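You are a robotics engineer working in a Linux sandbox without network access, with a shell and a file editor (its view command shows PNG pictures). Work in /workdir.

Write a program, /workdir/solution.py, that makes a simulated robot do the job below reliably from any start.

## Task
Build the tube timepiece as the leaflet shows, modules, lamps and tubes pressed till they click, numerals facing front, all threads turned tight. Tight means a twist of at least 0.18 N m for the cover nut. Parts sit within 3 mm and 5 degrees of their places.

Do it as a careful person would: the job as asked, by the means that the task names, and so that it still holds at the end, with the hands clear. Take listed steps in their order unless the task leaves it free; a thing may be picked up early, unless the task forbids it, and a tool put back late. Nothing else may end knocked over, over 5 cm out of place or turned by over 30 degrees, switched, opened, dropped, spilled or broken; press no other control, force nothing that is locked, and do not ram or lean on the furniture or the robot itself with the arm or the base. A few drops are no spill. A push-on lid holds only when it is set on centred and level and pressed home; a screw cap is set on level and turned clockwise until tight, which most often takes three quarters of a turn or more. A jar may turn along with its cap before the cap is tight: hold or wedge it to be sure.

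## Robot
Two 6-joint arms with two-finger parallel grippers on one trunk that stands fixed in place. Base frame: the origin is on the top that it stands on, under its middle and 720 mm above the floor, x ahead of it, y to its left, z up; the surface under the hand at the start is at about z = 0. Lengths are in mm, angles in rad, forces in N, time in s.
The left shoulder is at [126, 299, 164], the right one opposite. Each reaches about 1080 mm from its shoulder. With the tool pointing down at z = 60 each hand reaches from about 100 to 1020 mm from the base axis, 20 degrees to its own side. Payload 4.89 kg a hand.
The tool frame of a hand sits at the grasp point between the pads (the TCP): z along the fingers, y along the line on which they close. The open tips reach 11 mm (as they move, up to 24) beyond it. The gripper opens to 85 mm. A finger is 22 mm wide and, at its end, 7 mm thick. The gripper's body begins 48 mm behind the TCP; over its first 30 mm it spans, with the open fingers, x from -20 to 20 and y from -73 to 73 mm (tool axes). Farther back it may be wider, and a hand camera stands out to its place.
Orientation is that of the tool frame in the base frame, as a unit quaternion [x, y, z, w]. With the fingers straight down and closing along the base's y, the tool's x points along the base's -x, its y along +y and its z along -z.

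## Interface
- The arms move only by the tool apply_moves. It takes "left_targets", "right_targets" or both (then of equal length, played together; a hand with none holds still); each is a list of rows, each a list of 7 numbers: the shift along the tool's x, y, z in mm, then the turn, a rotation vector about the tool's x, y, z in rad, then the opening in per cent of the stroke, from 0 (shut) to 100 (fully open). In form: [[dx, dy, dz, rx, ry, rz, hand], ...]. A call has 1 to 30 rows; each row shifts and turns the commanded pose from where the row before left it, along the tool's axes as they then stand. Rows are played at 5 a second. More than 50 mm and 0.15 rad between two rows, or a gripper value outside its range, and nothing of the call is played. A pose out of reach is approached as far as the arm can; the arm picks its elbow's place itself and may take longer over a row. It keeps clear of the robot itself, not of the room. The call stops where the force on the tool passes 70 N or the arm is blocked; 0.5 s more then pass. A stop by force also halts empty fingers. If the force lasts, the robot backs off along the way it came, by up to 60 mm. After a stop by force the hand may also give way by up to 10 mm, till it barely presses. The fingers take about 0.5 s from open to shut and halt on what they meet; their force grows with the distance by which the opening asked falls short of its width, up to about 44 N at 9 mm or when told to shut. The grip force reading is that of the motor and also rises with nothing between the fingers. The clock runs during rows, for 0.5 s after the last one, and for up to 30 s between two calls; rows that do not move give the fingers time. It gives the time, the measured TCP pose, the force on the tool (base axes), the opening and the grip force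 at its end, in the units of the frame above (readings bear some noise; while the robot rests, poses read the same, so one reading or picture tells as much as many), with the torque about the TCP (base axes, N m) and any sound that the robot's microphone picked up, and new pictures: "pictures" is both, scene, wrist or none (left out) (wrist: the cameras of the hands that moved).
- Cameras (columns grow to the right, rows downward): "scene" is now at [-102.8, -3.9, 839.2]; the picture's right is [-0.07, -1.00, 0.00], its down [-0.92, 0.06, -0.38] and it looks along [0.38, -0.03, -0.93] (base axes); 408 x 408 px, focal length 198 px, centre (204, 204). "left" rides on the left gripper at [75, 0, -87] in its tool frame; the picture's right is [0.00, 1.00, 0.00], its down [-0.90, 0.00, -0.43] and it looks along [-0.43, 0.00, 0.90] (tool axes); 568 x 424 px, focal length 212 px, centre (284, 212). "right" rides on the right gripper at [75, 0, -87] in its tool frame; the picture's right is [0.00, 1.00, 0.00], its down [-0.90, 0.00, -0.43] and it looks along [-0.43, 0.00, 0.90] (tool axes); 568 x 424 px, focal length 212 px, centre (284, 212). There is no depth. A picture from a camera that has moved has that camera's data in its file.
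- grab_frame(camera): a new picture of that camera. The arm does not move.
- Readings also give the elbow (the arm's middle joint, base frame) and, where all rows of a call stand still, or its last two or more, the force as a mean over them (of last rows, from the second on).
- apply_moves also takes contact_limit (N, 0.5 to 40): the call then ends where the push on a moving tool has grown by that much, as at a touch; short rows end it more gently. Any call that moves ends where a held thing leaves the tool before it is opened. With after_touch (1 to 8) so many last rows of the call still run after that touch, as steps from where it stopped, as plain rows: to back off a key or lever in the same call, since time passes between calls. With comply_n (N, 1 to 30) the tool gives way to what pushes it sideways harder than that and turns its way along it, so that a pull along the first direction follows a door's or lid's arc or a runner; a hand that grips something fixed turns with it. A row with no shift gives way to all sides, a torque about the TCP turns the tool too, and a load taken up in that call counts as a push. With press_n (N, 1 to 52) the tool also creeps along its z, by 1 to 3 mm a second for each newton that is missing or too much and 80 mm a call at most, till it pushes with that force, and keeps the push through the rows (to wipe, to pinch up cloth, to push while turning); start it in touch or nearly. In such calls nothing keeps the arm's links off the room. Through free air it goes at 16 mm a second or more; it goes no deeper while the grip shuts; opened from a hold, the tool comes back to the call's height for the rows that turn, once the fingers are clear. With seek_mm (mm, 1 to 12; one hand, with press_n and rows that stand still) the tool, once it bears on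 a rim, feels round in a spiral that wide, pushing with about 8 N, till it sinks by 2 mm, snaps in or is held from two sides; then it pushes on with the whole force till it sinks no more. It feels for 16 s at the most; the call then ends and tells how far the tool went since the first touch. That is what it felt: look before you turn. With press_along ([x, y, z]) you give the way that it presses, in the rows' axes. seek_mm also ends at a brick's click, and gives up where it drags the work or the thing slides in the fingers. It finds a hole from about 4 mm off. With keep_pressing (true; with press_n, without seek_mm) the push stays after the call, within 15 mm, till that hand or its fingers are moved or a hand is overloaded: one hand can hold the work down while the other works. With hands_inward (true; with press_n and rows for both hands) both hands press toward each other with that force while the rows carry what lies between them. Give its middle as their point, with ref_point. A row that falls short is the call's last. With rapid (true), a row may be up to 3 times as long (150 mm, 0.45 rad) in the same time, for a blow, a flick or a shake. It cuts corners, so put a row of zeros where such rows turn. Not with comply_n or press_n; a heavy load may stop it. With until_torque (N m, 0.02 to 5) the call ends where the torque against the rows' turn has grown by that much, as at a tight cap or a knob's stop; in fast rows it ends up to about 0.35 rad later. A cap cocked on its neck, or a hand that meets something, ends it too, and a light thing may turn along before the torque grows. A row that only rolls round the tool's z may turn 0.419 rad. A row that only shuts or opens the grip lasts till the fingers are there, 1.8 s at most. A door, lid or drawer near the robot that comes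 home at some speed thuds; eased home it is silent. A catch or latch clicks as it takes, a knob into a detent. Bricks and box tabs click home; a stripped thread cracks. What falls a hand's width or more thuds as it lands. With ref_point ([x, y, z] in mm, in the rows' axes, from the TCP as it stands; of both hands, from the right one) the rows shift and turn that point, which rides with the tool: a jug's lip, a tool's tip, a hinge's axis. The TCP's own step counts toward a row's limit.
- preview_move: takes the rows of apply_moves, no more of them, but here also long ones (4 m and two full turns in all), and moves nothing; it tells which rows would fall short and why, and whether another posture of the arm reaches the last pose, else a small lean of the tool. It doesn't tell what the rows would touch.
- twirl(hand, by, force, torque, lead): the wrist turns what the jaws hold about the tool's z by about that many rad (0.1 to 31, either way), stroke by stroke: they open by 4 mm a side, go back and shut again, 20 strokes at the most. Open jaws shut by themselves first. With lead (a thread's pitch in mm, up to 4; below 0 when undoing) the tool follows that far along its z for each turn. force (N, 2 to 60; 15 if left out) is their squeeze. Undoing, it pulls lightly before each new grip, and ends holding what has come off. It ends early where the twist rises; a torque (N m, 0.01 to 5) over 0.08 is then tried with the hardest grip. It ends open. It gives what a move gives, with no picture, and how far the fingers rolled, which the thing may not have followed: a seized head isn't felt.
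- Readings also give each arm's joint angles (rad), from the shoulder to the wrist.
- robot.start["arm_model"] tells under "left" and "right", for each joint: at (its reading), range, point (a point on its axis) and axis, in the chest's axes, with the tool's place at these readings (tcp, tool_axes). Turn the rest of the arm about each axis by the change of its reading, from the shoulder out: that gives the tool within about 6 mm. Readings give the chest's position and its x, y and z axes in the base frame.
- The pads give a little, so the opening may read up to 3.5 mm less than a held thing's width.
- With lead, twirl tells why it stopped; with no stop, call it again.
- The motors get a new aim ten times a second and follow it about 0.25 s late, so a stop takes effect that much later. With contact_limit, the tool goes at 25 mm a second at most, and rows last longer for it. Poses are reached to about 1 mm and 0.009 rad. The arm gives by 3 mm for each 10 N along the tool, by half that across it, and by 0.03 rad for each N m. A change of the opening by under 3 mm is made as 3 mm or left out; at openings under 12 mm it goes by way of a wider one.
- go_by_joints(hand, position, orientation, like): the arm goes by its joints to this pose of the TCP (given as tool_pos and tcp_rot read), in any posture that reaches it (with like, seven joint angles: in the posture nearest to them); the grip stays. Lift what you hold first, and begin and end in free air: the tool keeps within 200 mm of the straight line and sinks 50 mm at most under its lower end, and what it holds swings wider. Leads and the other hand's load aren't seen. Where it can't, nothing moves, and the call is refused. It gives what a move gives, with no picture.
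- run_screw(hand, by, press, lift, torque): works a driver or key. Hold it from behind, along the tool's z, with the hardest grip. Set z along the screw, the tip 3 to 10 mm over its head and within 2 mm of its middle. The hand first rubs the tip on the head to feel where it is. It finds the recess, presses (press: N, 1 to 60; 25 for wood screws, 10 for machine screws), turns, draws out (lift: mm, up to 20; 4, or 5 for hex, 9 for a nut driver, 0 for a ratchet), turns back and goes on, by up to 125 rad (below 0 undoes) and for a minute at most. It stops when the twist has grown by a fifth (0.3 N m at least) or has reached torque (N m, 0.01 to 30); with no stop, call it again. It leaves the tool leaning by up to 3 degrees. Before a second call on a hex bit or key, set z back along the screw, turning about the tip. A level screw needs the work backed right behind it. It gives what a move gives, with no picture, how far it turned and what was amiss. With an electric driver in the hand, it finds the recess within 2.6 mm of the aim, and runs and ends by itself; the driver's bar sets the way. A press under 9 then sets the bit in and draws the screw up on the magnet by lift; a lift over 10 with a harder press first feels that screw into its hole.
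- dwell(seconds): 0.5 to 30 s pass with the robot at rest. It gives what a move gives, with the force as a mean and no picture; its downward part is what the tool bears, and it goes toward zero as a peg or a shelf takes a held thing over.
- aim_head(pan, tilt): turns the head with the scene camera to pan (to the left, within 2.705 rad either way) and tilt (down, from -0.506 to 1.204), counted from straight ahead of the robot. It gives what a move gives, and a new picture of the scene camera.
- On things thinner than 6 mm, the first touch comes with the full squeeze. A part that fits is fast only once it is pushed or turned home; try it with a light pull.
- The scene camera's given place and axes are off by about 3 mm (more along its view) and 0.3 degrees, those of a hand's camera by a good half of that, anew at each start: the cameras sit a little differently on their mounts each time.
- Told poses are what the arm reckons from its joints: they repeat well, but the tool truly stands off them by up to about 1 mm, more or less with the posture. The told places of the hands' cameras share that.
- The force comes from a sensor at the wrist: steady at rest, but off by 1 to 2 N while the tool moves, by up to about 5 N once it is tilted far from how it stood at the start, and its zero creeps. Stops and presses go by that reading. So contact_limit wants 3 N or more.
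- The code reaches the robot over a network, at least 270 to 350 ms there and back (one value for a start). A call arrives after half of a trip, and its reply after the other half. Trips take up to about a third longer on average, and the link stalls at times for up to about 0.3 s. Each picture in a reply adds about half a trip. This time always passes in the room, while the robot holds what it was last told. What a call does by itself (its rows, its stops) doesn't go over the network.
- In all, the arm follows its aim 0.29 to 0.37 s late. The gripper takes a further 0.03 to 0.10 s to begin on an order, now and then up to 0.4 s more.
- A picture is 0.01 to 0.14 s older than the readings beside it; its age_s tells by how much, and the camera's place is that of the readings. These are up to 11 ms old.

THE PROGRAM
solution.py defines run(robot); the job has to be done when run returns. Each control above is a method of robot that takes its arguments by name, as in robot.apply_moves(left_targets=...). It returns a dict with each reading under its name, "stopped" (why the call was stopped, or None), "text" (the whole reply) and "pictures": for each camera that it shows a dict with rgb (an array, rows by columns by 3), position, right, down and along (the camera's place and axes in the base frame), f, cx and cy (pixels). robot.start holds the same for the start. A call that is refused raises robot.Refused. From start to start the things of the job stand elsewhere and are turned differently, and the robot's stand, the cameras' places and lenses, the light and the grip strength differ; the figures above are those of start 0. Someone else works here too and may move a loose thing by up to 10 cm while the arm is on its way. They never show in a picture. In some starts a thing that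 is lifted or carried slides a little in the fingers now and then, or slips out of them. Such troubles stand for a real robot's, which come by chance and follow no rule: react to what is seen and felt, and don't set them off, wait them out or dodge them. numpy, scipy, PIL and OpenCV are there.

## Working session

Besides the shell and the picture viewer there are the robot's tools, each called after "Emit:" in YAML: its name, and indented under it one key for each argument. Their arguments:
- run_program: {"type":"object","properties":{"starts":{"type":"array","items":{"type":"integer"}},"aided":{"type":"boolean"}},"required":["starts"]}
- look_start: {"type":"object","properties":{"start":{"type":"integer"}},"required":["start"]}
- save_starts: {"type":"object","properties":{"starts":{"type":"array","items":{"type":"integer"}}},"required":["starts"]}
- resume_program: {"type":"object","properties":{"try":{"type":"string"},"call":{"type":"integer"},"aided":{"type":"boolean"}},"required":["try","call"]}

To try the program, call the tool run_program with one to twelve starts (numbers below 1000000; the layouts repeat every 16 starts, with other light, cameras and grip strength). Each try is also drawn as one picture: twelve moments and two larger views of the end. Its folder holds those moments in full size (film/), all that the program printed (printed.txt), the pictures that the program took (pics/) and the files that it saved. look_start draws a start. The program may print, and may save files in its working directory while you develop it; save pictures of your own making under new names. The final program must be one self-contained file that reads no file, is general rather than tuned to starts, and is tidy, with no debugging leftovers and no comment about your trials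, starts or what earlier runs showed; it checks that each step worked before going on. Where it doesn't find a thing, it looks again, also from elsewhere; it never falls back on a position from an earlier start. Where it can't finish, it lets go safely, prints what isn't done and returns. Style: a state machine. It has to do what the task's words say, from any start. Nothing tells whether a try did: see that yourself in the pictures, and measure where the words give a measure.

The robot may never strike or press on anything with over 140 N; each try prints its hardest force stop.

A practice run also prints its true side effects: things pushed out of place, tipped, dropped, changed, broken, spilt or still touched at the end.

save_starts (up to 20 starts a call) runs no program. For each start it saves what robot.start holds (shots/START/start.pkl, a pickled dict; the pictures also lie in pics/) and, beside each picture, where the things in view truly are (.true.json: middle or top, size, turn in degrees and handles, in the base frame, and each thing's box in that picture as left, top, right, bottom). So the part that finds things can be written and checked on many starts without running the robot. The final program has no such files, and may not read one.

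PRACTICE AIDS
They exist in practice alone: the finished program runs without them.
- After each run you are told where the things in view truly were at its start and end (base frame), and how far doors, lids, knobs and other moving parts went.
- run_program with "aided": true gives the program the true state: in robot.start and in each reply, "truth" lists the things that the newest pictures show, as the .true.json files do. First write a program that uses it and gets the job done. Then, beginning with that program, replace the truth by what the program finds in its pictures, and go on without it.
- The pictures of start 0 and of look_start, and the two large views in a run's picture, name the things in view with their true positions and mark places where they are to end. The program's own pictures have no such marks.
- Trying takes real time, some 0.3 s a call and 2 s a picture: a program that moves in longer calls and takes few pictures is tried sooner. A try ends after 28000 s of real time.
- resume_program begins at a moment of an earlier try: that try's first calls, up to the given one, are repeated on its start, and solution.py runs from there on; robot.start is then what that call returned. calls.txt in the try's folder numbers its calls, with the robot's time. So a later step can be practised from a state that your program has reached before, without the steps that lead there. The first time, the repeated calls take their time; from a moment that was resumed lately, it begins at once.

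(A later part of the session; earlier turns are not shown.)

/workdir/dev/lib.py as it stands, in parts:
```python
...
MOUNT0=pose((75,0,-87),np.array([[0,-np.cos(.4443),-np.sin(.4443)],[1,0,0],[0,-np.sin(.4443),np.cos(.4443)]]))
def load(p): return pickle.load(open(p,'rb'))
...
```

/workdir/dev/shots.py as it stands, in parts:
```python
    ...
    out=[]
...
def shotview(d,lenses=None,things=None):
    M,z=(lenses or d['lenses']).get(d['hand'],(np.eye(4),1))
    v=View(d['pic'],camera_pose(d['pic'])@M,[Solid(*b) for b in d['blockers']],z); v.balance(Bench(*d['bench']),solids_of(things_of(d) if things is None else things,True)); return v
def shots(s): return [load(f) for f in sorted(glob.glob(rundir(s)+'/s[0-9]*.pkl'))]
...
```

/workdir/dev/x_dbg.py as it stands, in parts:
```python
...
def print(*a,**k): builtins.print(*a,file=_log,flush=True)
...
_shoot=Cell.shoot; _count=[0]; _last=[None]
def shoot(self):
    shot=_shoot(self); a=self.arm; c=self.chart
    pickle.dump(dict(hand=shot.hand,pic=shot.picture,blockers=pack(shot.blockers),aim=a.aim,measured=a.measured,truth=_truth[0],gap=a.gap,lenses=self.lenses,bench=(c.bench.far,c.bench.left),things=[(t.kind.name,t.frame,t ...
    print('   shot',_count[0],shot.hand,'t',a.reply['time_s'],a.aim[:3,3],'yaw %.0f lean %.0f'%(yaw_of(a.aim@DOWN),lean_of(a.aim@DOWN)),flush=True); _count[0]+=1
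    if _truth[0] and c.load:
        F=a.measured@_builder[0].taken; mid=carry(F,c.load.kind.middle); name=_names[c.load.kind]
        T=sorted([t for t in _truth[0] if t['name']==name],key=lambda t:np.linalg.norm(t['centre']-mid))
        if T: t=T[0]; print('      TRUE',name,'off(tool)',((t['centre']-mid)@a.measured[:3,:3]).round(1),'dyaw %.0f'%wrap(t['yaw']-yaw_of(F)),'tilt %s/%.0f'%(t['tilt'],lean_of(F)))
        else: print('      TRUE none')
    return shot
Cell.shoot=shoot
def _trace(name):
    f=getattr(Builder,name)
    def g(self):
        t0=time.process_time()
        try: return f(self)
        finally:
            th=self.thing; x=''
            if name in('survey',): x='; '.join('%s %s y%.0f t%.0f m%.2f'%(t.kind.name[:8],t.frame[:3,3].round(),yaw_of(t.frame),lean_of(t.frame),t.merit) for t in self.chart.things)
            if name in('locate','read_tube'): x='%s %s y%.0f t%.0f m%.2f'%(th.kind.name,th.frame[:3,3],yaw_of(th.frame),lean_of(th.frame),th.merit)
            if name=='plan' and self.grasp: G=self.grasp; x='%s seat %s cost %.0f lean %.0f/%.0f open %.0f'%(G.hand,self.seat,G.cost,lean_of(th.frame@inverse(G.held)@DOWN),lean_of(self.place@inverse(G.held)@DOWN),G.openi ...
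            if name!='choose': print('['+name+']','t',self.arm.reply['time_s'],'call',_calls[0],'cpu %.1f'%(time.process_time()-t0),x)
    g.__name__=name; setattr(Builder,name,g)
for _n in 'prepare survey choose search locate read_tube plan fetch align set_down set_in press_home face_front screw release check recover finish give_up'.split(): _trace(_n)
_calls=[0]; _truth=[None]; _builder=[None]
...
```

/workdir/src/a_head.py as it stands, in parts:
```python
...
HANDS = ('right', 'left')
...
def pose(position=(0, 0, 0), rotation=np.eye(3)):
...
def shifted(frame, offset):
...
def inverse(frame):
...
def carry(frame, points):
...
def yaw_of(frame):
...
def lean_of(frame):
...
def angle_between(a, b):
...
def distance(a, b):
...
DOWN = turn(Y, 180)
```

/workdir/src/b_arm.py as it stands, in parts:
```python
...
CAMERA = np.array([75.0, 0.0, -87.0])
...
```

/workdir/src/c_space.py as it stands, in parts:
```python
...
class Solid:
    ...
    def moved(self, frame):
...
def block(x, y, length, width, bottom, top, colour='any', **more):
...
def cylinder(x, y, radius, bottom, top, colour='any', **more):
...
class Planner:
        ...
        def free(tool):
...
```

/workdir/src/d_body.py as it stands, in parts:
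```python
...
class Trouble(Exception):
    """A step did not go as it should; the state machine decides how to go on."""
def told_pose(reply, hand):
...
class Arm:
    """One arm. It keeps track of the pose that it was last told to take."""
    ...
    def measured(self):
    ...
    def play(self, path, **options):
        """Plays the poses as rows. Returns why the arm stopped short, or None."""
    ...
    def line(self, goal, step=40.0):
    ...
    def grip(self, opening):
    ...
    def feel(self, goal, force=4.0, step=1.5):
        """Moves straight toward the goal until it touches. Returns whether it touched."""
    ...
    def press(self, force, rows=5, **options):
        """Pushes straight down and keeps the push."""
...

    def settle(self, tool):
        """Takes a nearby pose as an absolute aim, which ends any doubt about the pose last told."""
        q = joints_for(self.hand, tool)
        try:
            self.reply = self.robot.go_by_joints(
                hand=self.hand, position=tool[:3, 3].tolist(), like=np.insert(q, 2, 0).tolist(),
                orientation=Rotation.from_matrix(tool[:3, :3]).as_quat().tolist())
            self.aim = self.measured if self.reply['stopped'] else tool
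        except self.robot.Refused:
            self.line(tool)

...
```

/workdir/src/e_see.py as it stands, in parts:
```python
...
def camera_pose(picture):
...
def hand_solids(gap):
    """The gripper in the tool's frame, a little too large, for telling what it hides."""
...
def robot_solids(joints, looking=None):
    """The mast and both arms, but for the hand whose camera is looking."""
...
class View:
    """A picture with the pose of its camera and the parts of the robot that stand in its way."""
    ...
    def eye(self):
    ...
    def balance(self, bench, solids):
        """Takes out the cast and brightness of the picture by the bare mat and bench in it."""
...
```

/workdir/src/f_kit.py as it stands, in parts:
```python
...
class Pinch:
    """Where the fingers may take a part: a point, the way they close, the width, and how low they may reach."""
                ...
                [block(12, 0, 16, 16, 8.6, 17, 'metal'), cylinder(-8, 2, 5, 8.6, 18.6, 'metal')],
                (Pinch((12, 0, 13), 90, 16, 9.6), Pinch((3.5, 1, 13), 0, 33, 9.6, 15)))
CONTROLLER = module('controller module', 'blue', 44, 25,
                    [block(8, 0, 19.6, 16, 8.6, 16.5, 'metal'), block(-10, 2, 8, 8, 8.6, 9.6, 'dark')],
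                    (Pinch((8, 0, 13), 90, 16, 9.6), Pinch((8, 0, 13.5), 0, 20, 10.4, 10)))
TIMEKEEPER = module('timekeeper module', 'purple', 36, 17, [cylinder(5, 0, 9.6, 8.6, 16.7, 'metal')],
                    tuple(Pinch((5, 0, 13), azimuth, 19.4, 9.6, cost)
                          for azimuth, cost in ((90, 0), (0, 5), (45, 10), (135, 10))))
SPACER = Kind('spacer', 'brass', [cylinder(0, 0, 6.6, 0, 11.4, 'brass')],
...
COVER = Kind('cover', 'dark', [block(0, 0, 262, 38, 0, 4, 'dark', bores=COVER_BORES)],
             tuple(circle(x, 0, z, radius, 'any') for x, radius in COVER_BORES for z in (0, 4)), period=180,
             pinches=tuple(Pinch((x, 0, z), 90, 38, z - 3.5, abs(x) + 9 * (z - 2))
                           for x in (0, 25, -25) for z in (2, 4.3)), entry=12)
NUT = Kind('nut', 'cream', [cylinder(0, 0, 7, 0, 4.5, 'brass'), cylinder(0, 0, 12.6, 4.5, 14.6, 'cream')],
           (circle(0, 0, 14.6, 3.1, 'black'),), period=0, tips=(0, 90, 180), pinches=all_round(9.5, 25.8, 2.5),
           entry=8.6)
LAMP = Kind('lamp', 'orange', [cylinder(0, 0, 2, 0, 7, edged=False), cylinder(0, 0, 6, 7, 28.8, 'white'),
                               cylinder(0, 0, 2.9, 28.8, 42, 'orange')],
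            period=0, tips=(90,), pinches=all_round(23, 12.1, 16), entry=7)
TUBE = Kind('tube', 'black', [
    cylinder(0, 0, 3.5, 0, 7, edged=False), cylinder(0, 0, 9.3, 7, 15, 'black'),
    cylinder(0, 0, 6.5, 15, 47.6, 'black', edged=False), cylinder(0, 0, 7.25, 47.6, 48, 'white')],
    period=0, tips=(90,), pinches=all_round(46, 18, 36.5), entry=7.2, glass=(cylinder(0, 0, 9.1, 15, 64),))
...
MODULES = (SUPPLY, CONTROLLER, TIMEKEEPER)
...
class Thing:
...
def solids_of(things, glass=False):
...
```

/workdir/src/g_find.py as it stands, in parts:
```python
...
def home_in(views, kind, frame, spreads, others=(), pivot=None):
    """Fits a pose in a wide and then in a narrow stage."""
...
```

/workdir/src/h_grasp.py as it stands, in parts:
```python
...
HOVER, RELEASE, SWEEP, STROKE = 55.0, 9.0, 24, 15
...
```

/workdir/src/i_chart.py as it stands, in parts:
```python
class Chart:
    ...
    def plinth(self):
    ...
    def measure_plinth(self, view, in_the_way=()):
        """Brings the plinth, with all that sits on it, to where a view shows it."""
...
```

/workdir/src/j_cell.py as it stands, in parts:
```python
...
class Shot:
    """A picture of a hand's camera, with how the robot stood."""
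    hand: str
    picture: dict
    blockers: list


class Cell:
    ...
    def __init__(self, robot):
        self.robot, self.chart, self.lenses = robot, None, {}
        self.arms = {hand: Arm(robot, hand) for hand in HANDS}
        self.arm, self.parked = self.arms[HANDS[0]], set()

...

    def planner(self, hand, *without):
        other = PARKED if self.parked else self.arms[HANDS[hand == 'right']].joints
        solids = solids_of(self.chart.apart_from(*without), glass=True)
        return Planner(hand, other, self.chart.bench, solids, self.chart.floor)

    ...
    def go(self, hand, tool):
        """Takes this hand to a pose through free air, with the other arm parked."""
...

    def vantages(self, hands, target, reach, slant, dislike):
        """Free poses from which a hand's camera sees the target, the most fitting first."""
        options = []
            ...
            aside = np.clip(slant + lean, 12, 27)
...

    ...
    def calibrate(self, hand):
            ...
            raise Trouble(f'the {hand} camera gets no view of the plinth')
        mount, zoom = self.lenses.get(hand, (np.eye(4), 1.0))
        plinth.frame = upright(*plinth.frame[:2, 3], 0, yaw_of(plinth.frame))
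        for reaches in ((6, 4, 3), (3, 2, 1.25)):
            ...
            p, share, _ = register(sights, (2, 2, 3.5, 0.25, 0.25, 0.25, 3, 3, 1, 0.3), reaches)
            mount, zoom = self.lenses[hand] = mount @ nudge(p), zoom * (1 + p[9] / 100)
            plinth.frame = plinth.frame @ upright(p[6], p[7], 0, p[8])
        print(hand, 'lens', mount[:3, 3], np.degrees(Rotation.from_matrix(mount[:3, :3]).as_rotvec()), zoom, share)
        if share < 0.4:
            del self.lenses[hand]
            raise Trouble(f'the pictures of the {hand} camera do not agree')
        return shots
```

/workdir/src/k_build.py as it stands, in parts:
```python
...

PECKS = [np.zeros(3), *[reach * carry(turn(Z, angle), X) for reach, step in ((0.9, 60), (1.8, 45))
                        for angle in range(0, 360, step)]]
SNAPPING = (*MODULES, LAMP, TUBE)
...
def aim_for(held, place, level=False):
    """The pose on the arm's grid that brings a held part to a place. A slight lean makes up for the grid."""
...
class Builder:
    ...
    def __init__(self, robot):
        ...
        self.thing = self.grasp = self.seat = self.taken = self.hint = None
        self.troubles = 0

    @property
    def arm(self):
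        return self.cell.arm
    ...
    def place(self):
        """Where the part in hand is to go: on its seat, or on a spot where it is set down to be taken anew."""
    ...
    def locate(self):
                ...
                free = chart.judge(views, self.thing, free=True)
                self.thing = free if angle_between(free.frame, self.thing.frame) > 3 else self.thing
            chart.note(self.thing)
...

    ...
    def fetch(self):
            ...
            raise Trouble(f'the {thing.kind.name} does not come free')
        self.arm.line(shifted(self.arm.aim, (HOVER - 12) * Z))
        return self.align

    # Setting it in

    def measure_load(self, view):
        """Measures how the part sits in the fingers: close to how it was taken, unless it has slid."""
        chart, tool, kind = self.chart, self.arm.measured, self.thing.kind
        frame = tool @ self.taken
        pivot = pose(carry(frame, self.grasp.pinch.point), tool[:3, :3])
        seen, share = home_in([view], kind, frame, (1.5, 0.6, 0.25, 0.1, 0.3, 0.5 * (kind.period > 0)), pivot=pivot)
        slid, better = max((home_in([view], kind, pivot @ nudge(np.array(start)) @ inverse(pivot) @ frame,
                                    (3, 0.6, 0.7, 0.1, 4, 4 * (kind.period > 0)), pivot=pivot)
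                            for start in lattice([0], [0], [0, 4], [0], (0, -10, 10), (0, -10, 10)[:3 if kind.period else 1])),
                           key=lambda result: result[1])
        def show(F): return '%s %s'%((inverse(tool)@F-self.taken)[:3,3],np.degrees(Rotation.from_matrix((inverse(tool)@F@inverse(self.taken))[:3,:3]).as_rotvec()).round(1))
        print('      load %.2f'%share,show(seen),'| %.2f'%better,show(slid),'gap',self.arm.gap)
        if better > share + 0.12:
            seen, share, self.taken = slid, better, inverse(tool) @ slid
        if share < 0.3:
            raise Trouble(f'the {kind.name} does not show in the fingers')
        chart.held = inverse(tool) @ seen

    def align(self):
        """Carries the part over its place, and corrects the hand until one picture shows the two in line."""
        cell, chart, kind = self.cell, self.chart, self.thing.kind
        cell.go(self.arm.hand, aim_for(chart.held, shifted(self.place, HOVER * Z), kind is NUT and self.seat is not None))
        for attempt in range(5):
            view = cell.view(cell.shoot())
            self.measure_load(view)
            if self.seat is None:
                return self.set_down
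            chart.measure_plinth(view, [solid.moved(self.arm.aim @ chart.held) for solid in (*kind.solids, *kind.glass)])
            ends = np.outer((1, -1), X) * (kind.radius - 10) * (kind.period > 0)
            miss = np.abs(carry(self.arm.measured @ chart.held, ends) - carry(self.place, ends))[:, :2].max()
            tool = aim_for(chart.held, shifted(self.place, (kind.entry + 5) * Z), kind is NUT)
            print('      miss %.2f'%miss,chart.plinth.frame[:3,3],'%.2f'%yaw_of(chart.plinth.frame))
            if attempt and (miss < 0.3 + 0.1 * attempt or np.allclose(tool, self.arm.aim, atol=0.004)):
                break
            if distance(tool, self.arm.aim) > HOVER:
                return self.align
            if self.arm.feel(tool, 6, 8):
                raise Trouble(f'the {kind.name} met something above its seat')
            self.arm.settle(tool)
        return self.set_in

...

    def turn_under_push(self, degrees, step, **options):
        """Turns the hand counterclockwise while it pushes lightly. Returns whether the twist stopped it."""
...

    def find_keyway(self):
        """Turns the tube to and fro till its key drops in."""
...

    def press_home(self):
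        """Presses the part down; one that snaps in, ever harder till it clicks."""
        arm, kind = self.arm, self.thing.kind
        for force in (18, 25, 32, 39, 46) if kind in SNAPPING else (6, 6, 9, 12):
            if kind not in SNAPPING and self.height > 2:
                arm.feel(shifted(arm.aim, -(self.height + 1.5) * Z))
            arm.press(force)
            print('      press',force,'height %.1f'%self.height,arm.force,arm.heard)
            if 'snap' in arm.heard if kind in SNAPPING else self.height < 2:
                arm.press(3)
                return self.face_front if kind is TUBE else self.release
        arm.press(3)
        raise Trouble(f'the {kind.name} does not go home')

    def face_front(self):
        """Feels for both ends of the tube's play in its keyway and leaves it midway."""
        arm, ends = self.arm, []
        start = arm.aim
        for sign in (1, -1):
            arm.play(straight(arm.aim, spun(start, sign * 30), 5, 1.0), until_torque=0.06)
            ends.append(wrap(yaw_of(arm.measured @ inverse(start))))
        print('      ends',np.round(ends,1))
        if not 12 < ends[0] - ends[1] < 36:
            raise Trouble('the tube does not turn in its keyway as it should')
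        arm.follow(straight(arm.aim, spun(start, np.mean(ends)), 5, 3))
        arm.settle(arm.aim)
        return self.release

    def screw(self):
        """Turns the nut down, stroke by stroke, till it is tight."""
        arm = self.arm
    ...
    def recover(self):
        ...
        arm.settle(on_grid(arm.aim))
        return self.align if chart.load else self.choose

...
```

```bash
cd /workdir && cat > /tmp/t.py <<'E'
exec(open('/workdir/dev/lib.py').read()); exec(open('/workdir/dev/shots.py').read())
for r in ('037_start19','037_start21','037_start25','037_start16'):
  S=[load(f) for f in sorted(glob.glob('/workdir/runs/'+r+'/s[0-9]*.pkl'))]
  for h in HANDS:
    D=[d for d in S if d['hand']==h]
    if len(D)<12: continue
    A=np.vstack([np.hstack([np.eye(3),d['measured'][:3,:2]]) for d in D])
    b=np.concatenate([camera_pose(d['pic'])[:3,3]-(d['measured']@MOUNT0)[:3,3] for d in D])
    x=np.linalg.lstsq(A,b,rcond=None)[0]; res=(b-A@x).reshape(-1,3)
    w=np.concatenate([np.degrees(Rotation.from_matrix(camera_pose(d['pic'])[:3,:3]@(d['measured']@MOUNT0)[:3,:3].T).as_rotvec()) for d in D])
    y=np.linalg.lstsq(A,w,rcond=None)[0]; rw=(w-A@y).reshape(-1,3)
    print(r,h,len(D),'pos base',x[:3],'tool',x[3:],'res',res.std(0),'| rot base',y[:3],'tool',y[3:],'res',rw.std(0))
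    if r=='037_start21':
        for d,e,f in list(zip(D,b.reshape(-1,3),w.reshape(-1,3)))[::3]: print('   ',d['measured'][:3,3].round(),'%.0f'%yaw_of(d['measured']@DOWN),e,f)
E
python3 /tmp/t.py
```

```text
037_start19 right 41 pos base [ 0.64 -0.36  0.14] tool [0.12 0.03] res [0.15 0.17 0.14] | rot base [ 0.04 -0.12 -0.03] tool [-0.   -0.05] res [0.04 0.05 0.04]
037_start21 right 27 pos base [-0.35  0.52  0.24] tool [0.05 0.05] res [0.18 0.17 0.12] | rot base [-0.04  0.04 -0.12] tool [ 0.   -0.03] res [0.03 0.05 0.05]
    [ 115. -121.  233.] 135 [-0.73  0.61  0.42] [-0.04  0.   -0.12]
    [ 106. -111.  122.] -45 [-0.01  0.48  0.39] [-0.04  0.1  -0.06]
    [ 330. -346.   81.] 15 [-0.61  0.85  0.34] [-0.03 -0.   -0.21]
    [  65. -119.  118.] -173 [-0.36  0.28  0.22] [ 0.01  0.04 -0.04]
    [  67. -120.  116.] -174 [-0.22  0.16  0.16] [-0.02  0.08 -0.19]
    [ 360. -288.   96.] 66 [-0.24  0.56  0.39] [-0.04  0.04 -0.11]
    [ 137. -111.   74.] -173 [-0.36  0.47  0.14] [-0.08  0.13 -0.1 ]
    [ 391. -209.   80.] -30 [-0.65  0.49  0.14] [-0.02 -0.09 -0.09]
    [ 202. -104.   74.] -173 [-0.45  0.49  0.09] [-0.07  0.03 -0.12]
037_start21 left 66 pos base [-0.67 -0.08  0.09] tool [ 0.09 -0.01] res [0.17 0.16 0.2 ] | rot base [-0.04  0.02 -0.12] tool [ 0.   -0.04] res [0.04 0.05 0.04]
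    [ 110. -143.  233.] -165 [-0.62  0.03  0.22] [-0.1   0.06 -0.05]
    [ 106. -158.  125.] 45 [-0.64 -0.25  0.05] [-0.07 -0.06 -0.13]
    [ 122. -288.   70.] -90 [-0.94  0.23 -0.01] [-0.1   0.02 -0.1 ]
    [  11. -170.  110.] -158 [-0.9  -0.2   0.15] [-0.11 -0.02 -0.12]
    [  14. -167.  110.] -158 [-0.54 -0.06  0.11] [-0.04  0.13 -0.13]
    [ 197. -320.  111.] 165 [-0.58 -0.17 -0.01] [-0.09  0.02 -0.11]
    [254. -16.  70.] 90 [-0.59  0.1  -0.14] [ 0.01  0.06 -0.11]
    [ 253. -139.   83.] -8 [-0.47  0.21 -0.06] [-0.08  0.04 -0.13]
    [401.  18.  78.] 135 [-0.73 -0.2   0.05] [-0.06  0.07 -0.11]
    [ 134. -154.   78.] -173 [-0.71 -0.12  0.14] [-0.06  0.08 -0.09]
    [210.  81.  72.] 180 [-0.78 -0.2   0.91] [ 0.01  0.04 -0.15]
    [ 252. -140.  125.] 96 [-0.56 -0.33 -0.21] [ 0.07 -0.   -0.25]
    [ 263. -428.   72.] -45 [-0.83 -0.04 -0.29] [-0.16 -0.03 -0.15]
    [  13. -167.  127.] 81 [-0.84 -0.31 -0.32] [ 0.03 -0.07 -0.1 ]
    [232. 158.  92.] 60 [-0.8  -0.32  0.06] [-0.02 -0.03 -0.13]
    [  96. -158.  124.] -144 [-0.6   0.04 -0.02] [-0.08  0.04 -0.1 ]
    [ 106. -151.   85.] -143 [-0.64 -0.06  0.17] [-0.05 -0.03 -0.14]
    [ 110. -148.  124.] -143 [-0.55 -0.14  0.21] [ 0.01 -0.01 -0.09]
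    [ 112. -148.   81.] -143 [-0.72  0.26 -0.01] [-0.04  0.09 -0.08]
    [ 113. -148.   80.] -144 [-0.27 -0.17  0.35] [-0.01  0.08 -0.11]
    [ 114. -148.   81.] -143 [-0.68 -0.12  0.03] [-0.06  0.06 -0.17]
    [ 114. -148.  124.] -143 [-0.8  -0.33 -0.12] [-0.05  0.11 -0.19]
037_start25 right 28 pos base [0.34 0.45 0.14] tool [0.28 0.05] res [0.15 0.14 0.14] | rot base [-0.04  0.05  0.03] tool [ 0.01 -0.04] res [0.04 0.04 0.05]
037_start16 left 24 pos base [-0.28  0.49  0.11] tool [ 0.03 -0.1 ] res [0.19 0.21 0.24] | rot base [0.07 0.05 0.04] tool [ 0.   -0.02] res [0.09 0.09 0.06]
```

```bash
cd /workdir && cat > dev/ed.py <<'E'
def sub(p,a,b,n=1):
    p='/workdir/'+p; s=open(p).read(); assert s.count(a)>=1,(p,a); open(p,'w').write(s.replace(a,b) if n==0 else s.replace(a,b,n))
def between(p,a,b,new):
    p='/workdir/'+p; s=open(p).read(); i=s.index(a); j=s.index(b,i+1) if b else len(s); open(p,'w').write(s[:i]+new+s[j:])
E
python3 - <<'E'
exec(open('/workdir/dev/ed.py').read())
# cell
sub('src/j_cell.py',"    picture: dict\n    blockers: list\n","    picture: dict\n    tool: np.ndarray\n    blockers: list\n")
sub('src/j_cell.py',"""        self.robot, self.chart, self.lenses = robot, None, {}
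        self.arms = {hand: Arm(robot, hand) for hand in HANDS}
""","""        self.robot, self.chart = robot, None
        self.arms = {hand: Arm(robot, hand) for hand in HANDS}
        self.lenses = {hand: self.told_lens(hand) for hand in HANDS}
""")
sub('src/j_cell.py',"    def planner(self",'''    def told_lens(self, hand):
        """A hand camera's pose in the tool's frame and its zoom, before calibration."""
        return inverse(told_pose(self.robot.start, hand)) @ camera_pose(self.robot.start['pictures'][hand]), 1.0

    def planner(self''')
between('src/j_cell.py',"    def shoot(self):","    def vantages",'''    def shoot(self):
        arm = self.arm
        arm.reply = self.robot.grab_frame(camera=arm.hand)
        fingers = [solid.moved(arm.measured) for solid in hand_solids(arm.gap)]
        return Shot(arm.hand, arm.reply['pictures'][arm.hand], arm.measured,
                    robot_solids(self.joints, arm.hand) + fingers)

    def view(self, shot):
        mount, zoom = self.lenses[shot.hand]
        view = View(shot.picture, shot.tool @ mount, shot.blockers, zoom)
        view.balance(self.chart.bench, solids_of(self.chart.things, glass=True))
        return view

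''')
sub('src/j_cell.py',"        mount, zoom = self.lenses.get(hand, (np.eye(4), 1.0))\n        plinth.frame","        mount, zoom = self.lenses[hand]\n        plinth.frame")
sub('src/j_cell.py',"            del self.lenses[hand]\n","            self.lenses[hand] = self.told_lens(hand)\n")
sub('src/j_cell.py',"        print(hand, 'lens', mount[:3, 3], np.degrees(Rotation.from_matrix(mount[:3, :3]).as_rotvec()), zoom, share)","        print(hand, 'lens', mount[:3, 3]-CAMERA, np.degrees(Rotation.from_matrix((inverse(self.told_lens(hand)[0])@mount)[:3, :3]).as_rotvec()), '%.4f %.2f'%(zoom, share), plinth.frame[:2,3],'%.2f'%yaw_of(plinth.frame))")
# kit
sub('src/f_kit.py',"(Pinch((12, 0, 13), 90, 16, 9.6), Pinch((3.5, 1, 13), 0, 33, 9.6, 15)))","(Pinch((3.5, 1, 13), 0, 33, 9.6), Pinch((7, 0, 13), 90, 16, 9.6, 35)))")
sub('src/f_kit.py',"block(8, 0, 19.6, 16","block(8, 0, 20, 16")
sub('src/f_kit.py',"(Pinch((8, 0, 13), 90, 16, 9.6), Pinch((8, 0, 13.5), 0, 20, 10.4, 10)))","(Pinch((8, 0, 13.5), 0, 20, 10.4), Pinch((4, 0, 13), 90, 16, 9.6, 15)))")
sub('src/f_kit.py',"((90, 0), (0, 5), (45, 10), (135, 10))","((0, 0), (90, 5), (45, 10), (135, 10))")
sub('src/f_kit.py',"cylinder(0, 0, 2.9, 28.8, 42, 'orange')","cylinder(0, 0, 2.7, 28.8, 40.5, 'orange')")
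# builder
B='src/k_build.py'
sub(B,"self.thing = free if angle_between(free.frame, self.thing.frame) > 3 else self.thing","print('      level %.2f free %.2f lean %.0f'%(self.thing.merit,free.merit,lean_of(free.frame)))\n                if free.merit > self.thing.merit + 0.05 or lean_of(self.thing.frame) > 5:\n                    self.thing = free")
sub(B,"        self.troubles = 0\n\n    @property\n    def arm","        self.troubles = self.pecks = 0\n\n    @property\n    def arm")
sub(B,"        self.arm.line(shifted(self.arm.aim, (HOVER - 12) * Z))\n        return self.align","        self.arm.line(shifted(self.arm.aim, (HOVER - 12) * Z))\n        self.pecks = 0\n        return self.bring")
sub(B,"return self.align if chart.load else self.choose","return self.bring if chart.load else self.choose")
between(B,"    def measure_load(self, view):","    def turn_under_push",'''    def measure_load(self, view):
        """Measures how the part sits in the fingers, starting from how it was taken."""
        chart, tool, kind = self.chart, self.arm.measured, self.thing.kind
        frame = tool @ self.taken
        pivot = pose(carry(frame, self.grasp.pinch.point), tool[:3, :3])
        seen, share = home_in([view], kind, frame, (1.5, 0.6, 0.2, 0.1, 0.3, 0.5 * (kind.period > 0)), pivot=pivot)
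        def show(F): return '%s %s'%((inverse(tool)@F-self.taken)[:3,3],np.degrees(Rotation.from_matrix((inverse(tool)@F@inverse(self.taken))[:3,:3]).as_rotvec()).round(1))
        print('      load %.2f'%share,show(seen),'gap',self.arm.gap)
        if share < 0.3:
            raise Trouble(f'the {kind.name} does not show in the fingers')
        chart.held = inverse(tool) @ seen

    def look_past_load(self):
        """Measures the part in hand and the plinth in one picture."""
        view, kind = self.cell.view(self.cell.shoot()), self.thing.kind
        self.measure_load(view)
        if self.seat is not None:
            load = Thing(kind, self.arm.measured @ self.chart.held)
            self.chart.measure_plinth(view, solids_of([load], glass=True))

    def over(self, height, offset=0.0):
        """The hand's pose that holds the part so high over its place."""
        level = self.thing.kind is NUT and self.seat is not None
        return aim_for(self.chart.held, shifted(self.place, height * Z + offset), level)

    def bring(self):
        """Carries the part over its place."""
        self.cell.go(self.arm.hand, self.over(HOVER))
        self.look_past_load()
        if self.seat is None:
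            return self.set_down
        return self.align if distance(self.over(HOVER), self.arm.aim) < 6 else self.bring

    def set_down(self):
        """Lowers the part till it stands on the spare spot."""
        self.arm.line(self.over(8))
        self.arm.feel(shifted(self.arm.aim, -14 * Z))
        return self.release

    def align(self):
        """Holds the part just over its socket, and corrects the hand until one picture shows the two in line.

        After a miss it aims a little to the side. A nut is first aimed beside its stud, to learn the stud's height.
        """
        arm, kind = self.arm, self.thing.kind
        offsets = [2.5 * arm.aim[:3, 1]] * (kind is NUT) + PECKS
        if self.pecks >= len(offsets):
            raise Trouble(f'the {kind.name} does not go in')
        offset, ends = offsets[self.pecks], np.outer((1, -1), X) * (kind.radius - 10) * (kind.period > 0)
        for attempt in range(4):
            tool = self.over(kind.entry + 5, offset)
            if attempt and np.allclose(tool, arm.aim, atol=0.004):
                break
            if arm.feel(tool, 6, 8):
                raise Trouble(f'the {kind.name} met something above its seat')
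            arm.settle(tool)
            self.look_past_load()
            miss = np.abs(carry(arm.measured @ self.chart.held, ends) - carry(self.place, ends) - offset)[:, :2].max()
            print('      miss %.2f'%miss,self.chart.plinth.frame[:3,3],'%.2f'%yaw_of(self.chart.plinth.frame))
            if miss > 6:
                return self.bring
            if miss < 0.4 + 0.1 * attempt + 0.6 * (kind is COVER or kind is NUT and not self.pecks):
                break
        return self.set_in

    def set_in(self):
        """Lowers the part till it touches and tries whether it is in. The socket's rim tells its true height."""
        arm, kind = self.arm, self.thing.kind
        arm.heard, above = '', arm.aim
        arm.feel(shifted(arm.aim, -(self.height + 1.5) * Z))
        touch, inside = self.height, kind.entry - 1.3 if kind is NUT else 3.5
        if touch > 3.5:
            arm.press(17 if kind in MODULES else 6)
        if kind is TUBE and self.height > inside:
            self.find_keyway()
        height = self.height
        print('      peck',self.pecks,'touch %.1f height %.1f'%(touch,self.height),arm.force,arm.heard,(arm.measured@self.chart.held-self.place)[:2,3])
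        if kind is NUT and self.pecks and height < inside:
            return self.screw
        if kind is not NUT and (height < inside or height < touch - (0.9 if kind in MODULES else 3)):
            return self.press_home
        arm.ease()
        if arm.feel(above, 3.5) and kind in MODULES:
            return self.press_home
        self.taken = inverse(above) @ shifted(above @ self.taken, np.clip(kind.entry - height, -4, 4) * Z)
        self.chart.held = inverse(above) @ shifted(above @ self.chart.held, np.clip(kind.entry - height, -4, 4) * Z)
        self.pecks += 1
        return self.align

''')
between(B,"    def press_home(self):","    def face_front",'''    def press_home(self):
        """Presses the part down; one that snaps in, ever harder till it clicks."""
        arm, kind = self.arm, self.thing.kind
        for force in (18, 25, 32, 39, 46) if kind in SNAPPING else (6, 6, 9, 12):
            if kind not in SNAPPING and self.height > 2:
                arm.feel(shifted(arm.aim, -(self.height + 1.5) * Z))
            arm.press(force)
            print('      press',force,'height %.1f'%self.height,arm.force,arm.heard)
            if 'snap' in arm.heard if kind in SNAPPING else self.height < 2:
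                arm.ease()
                return self.face_front if kind is TUBE else self.release
        arm.ease()
        if kind in MODULES:
            return self.press_board
        raise Trouble(f'the {kind.name} does not go home')

    def press_board(self):
        """Loosens the hold on a module that sticks half way, and presses on its board with the fingertips."""
        arm = self.arm
        arm.grip(self.grasp.pinch.width + 3)
        for force in (10, 20, 30, 40, 50):
            arm.press(force)
            print('      board',force,'height %.1f'%self.height,arm.force,arm.heard)
            if 'snap' in arm.heard:
                break
        arm.ease()
        self.seat = self.seat if 'snap' in arm.heard else None
        return self.release

''')
sub(B,"PECKS = [np.zeros(3), *[","PECKS = [np.zeros(3), np.zeros(3), *[")
sub('src/d_body.py',"    def settle(self, tool):",'''    def ease(self):
        """Takes the push off without leaving the touch."""
        self.play([shifted(self.aim, (self.measured - self.aim)[2, 3] * Z)] * 2)

    def settle(self, tool):''')
sub('dev/shots.py',"""    M,z=(lenses or d['lenses']).get(d['hand'],(np.eye(4),1))
    v=View(d['pic'],camera_pose(d['pic'])@M,""","""    M,z=(lenses or d['lenses']).get(d['hand'],(np.eye(4),1))
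    v=View(d['pic'],(d['measured'] if M[0,3]>50 else camera_pose(d['pic']))@M,""")
sub('dev/x_dbg.py',"lenses=self.lenses,","lenses=self.lenses,taken=_builder[0].taken,pinch=_builder[0].grasp and _builder[0].grasp.pinch.point,")
sub('dev/x_dbg.py',"fetch align set_down","fetch bring align press_board set_down")
sub('dev/x_dbg.py',"if name!='choose': print","if name not in('choose','bring','align','set_in','release','press_home'): print")
E
sed -n '/def release/,/def check/p' src/k_build.py; ./mk.sh dev/x_dbg.py && python3 -c "import solution" ; rm -f log.txt
```

```text
    def release(self):
        """Opens the fingers and draws them off the part."""
        arm, thing = self.arm, self.thing
        thing.frame, thing.seated = self.place, self.seat is not None
        self.chart.load = None
        arm.grip(self.grasp.pinch.width + RELEASE)
        arm.line(on_grid(shifted(arm.aim, HOVER * way_out(arm.aim))))
        arm.settle(arm.aim)
        return self.check if thing.seated else self.locate

    def check(self):
```

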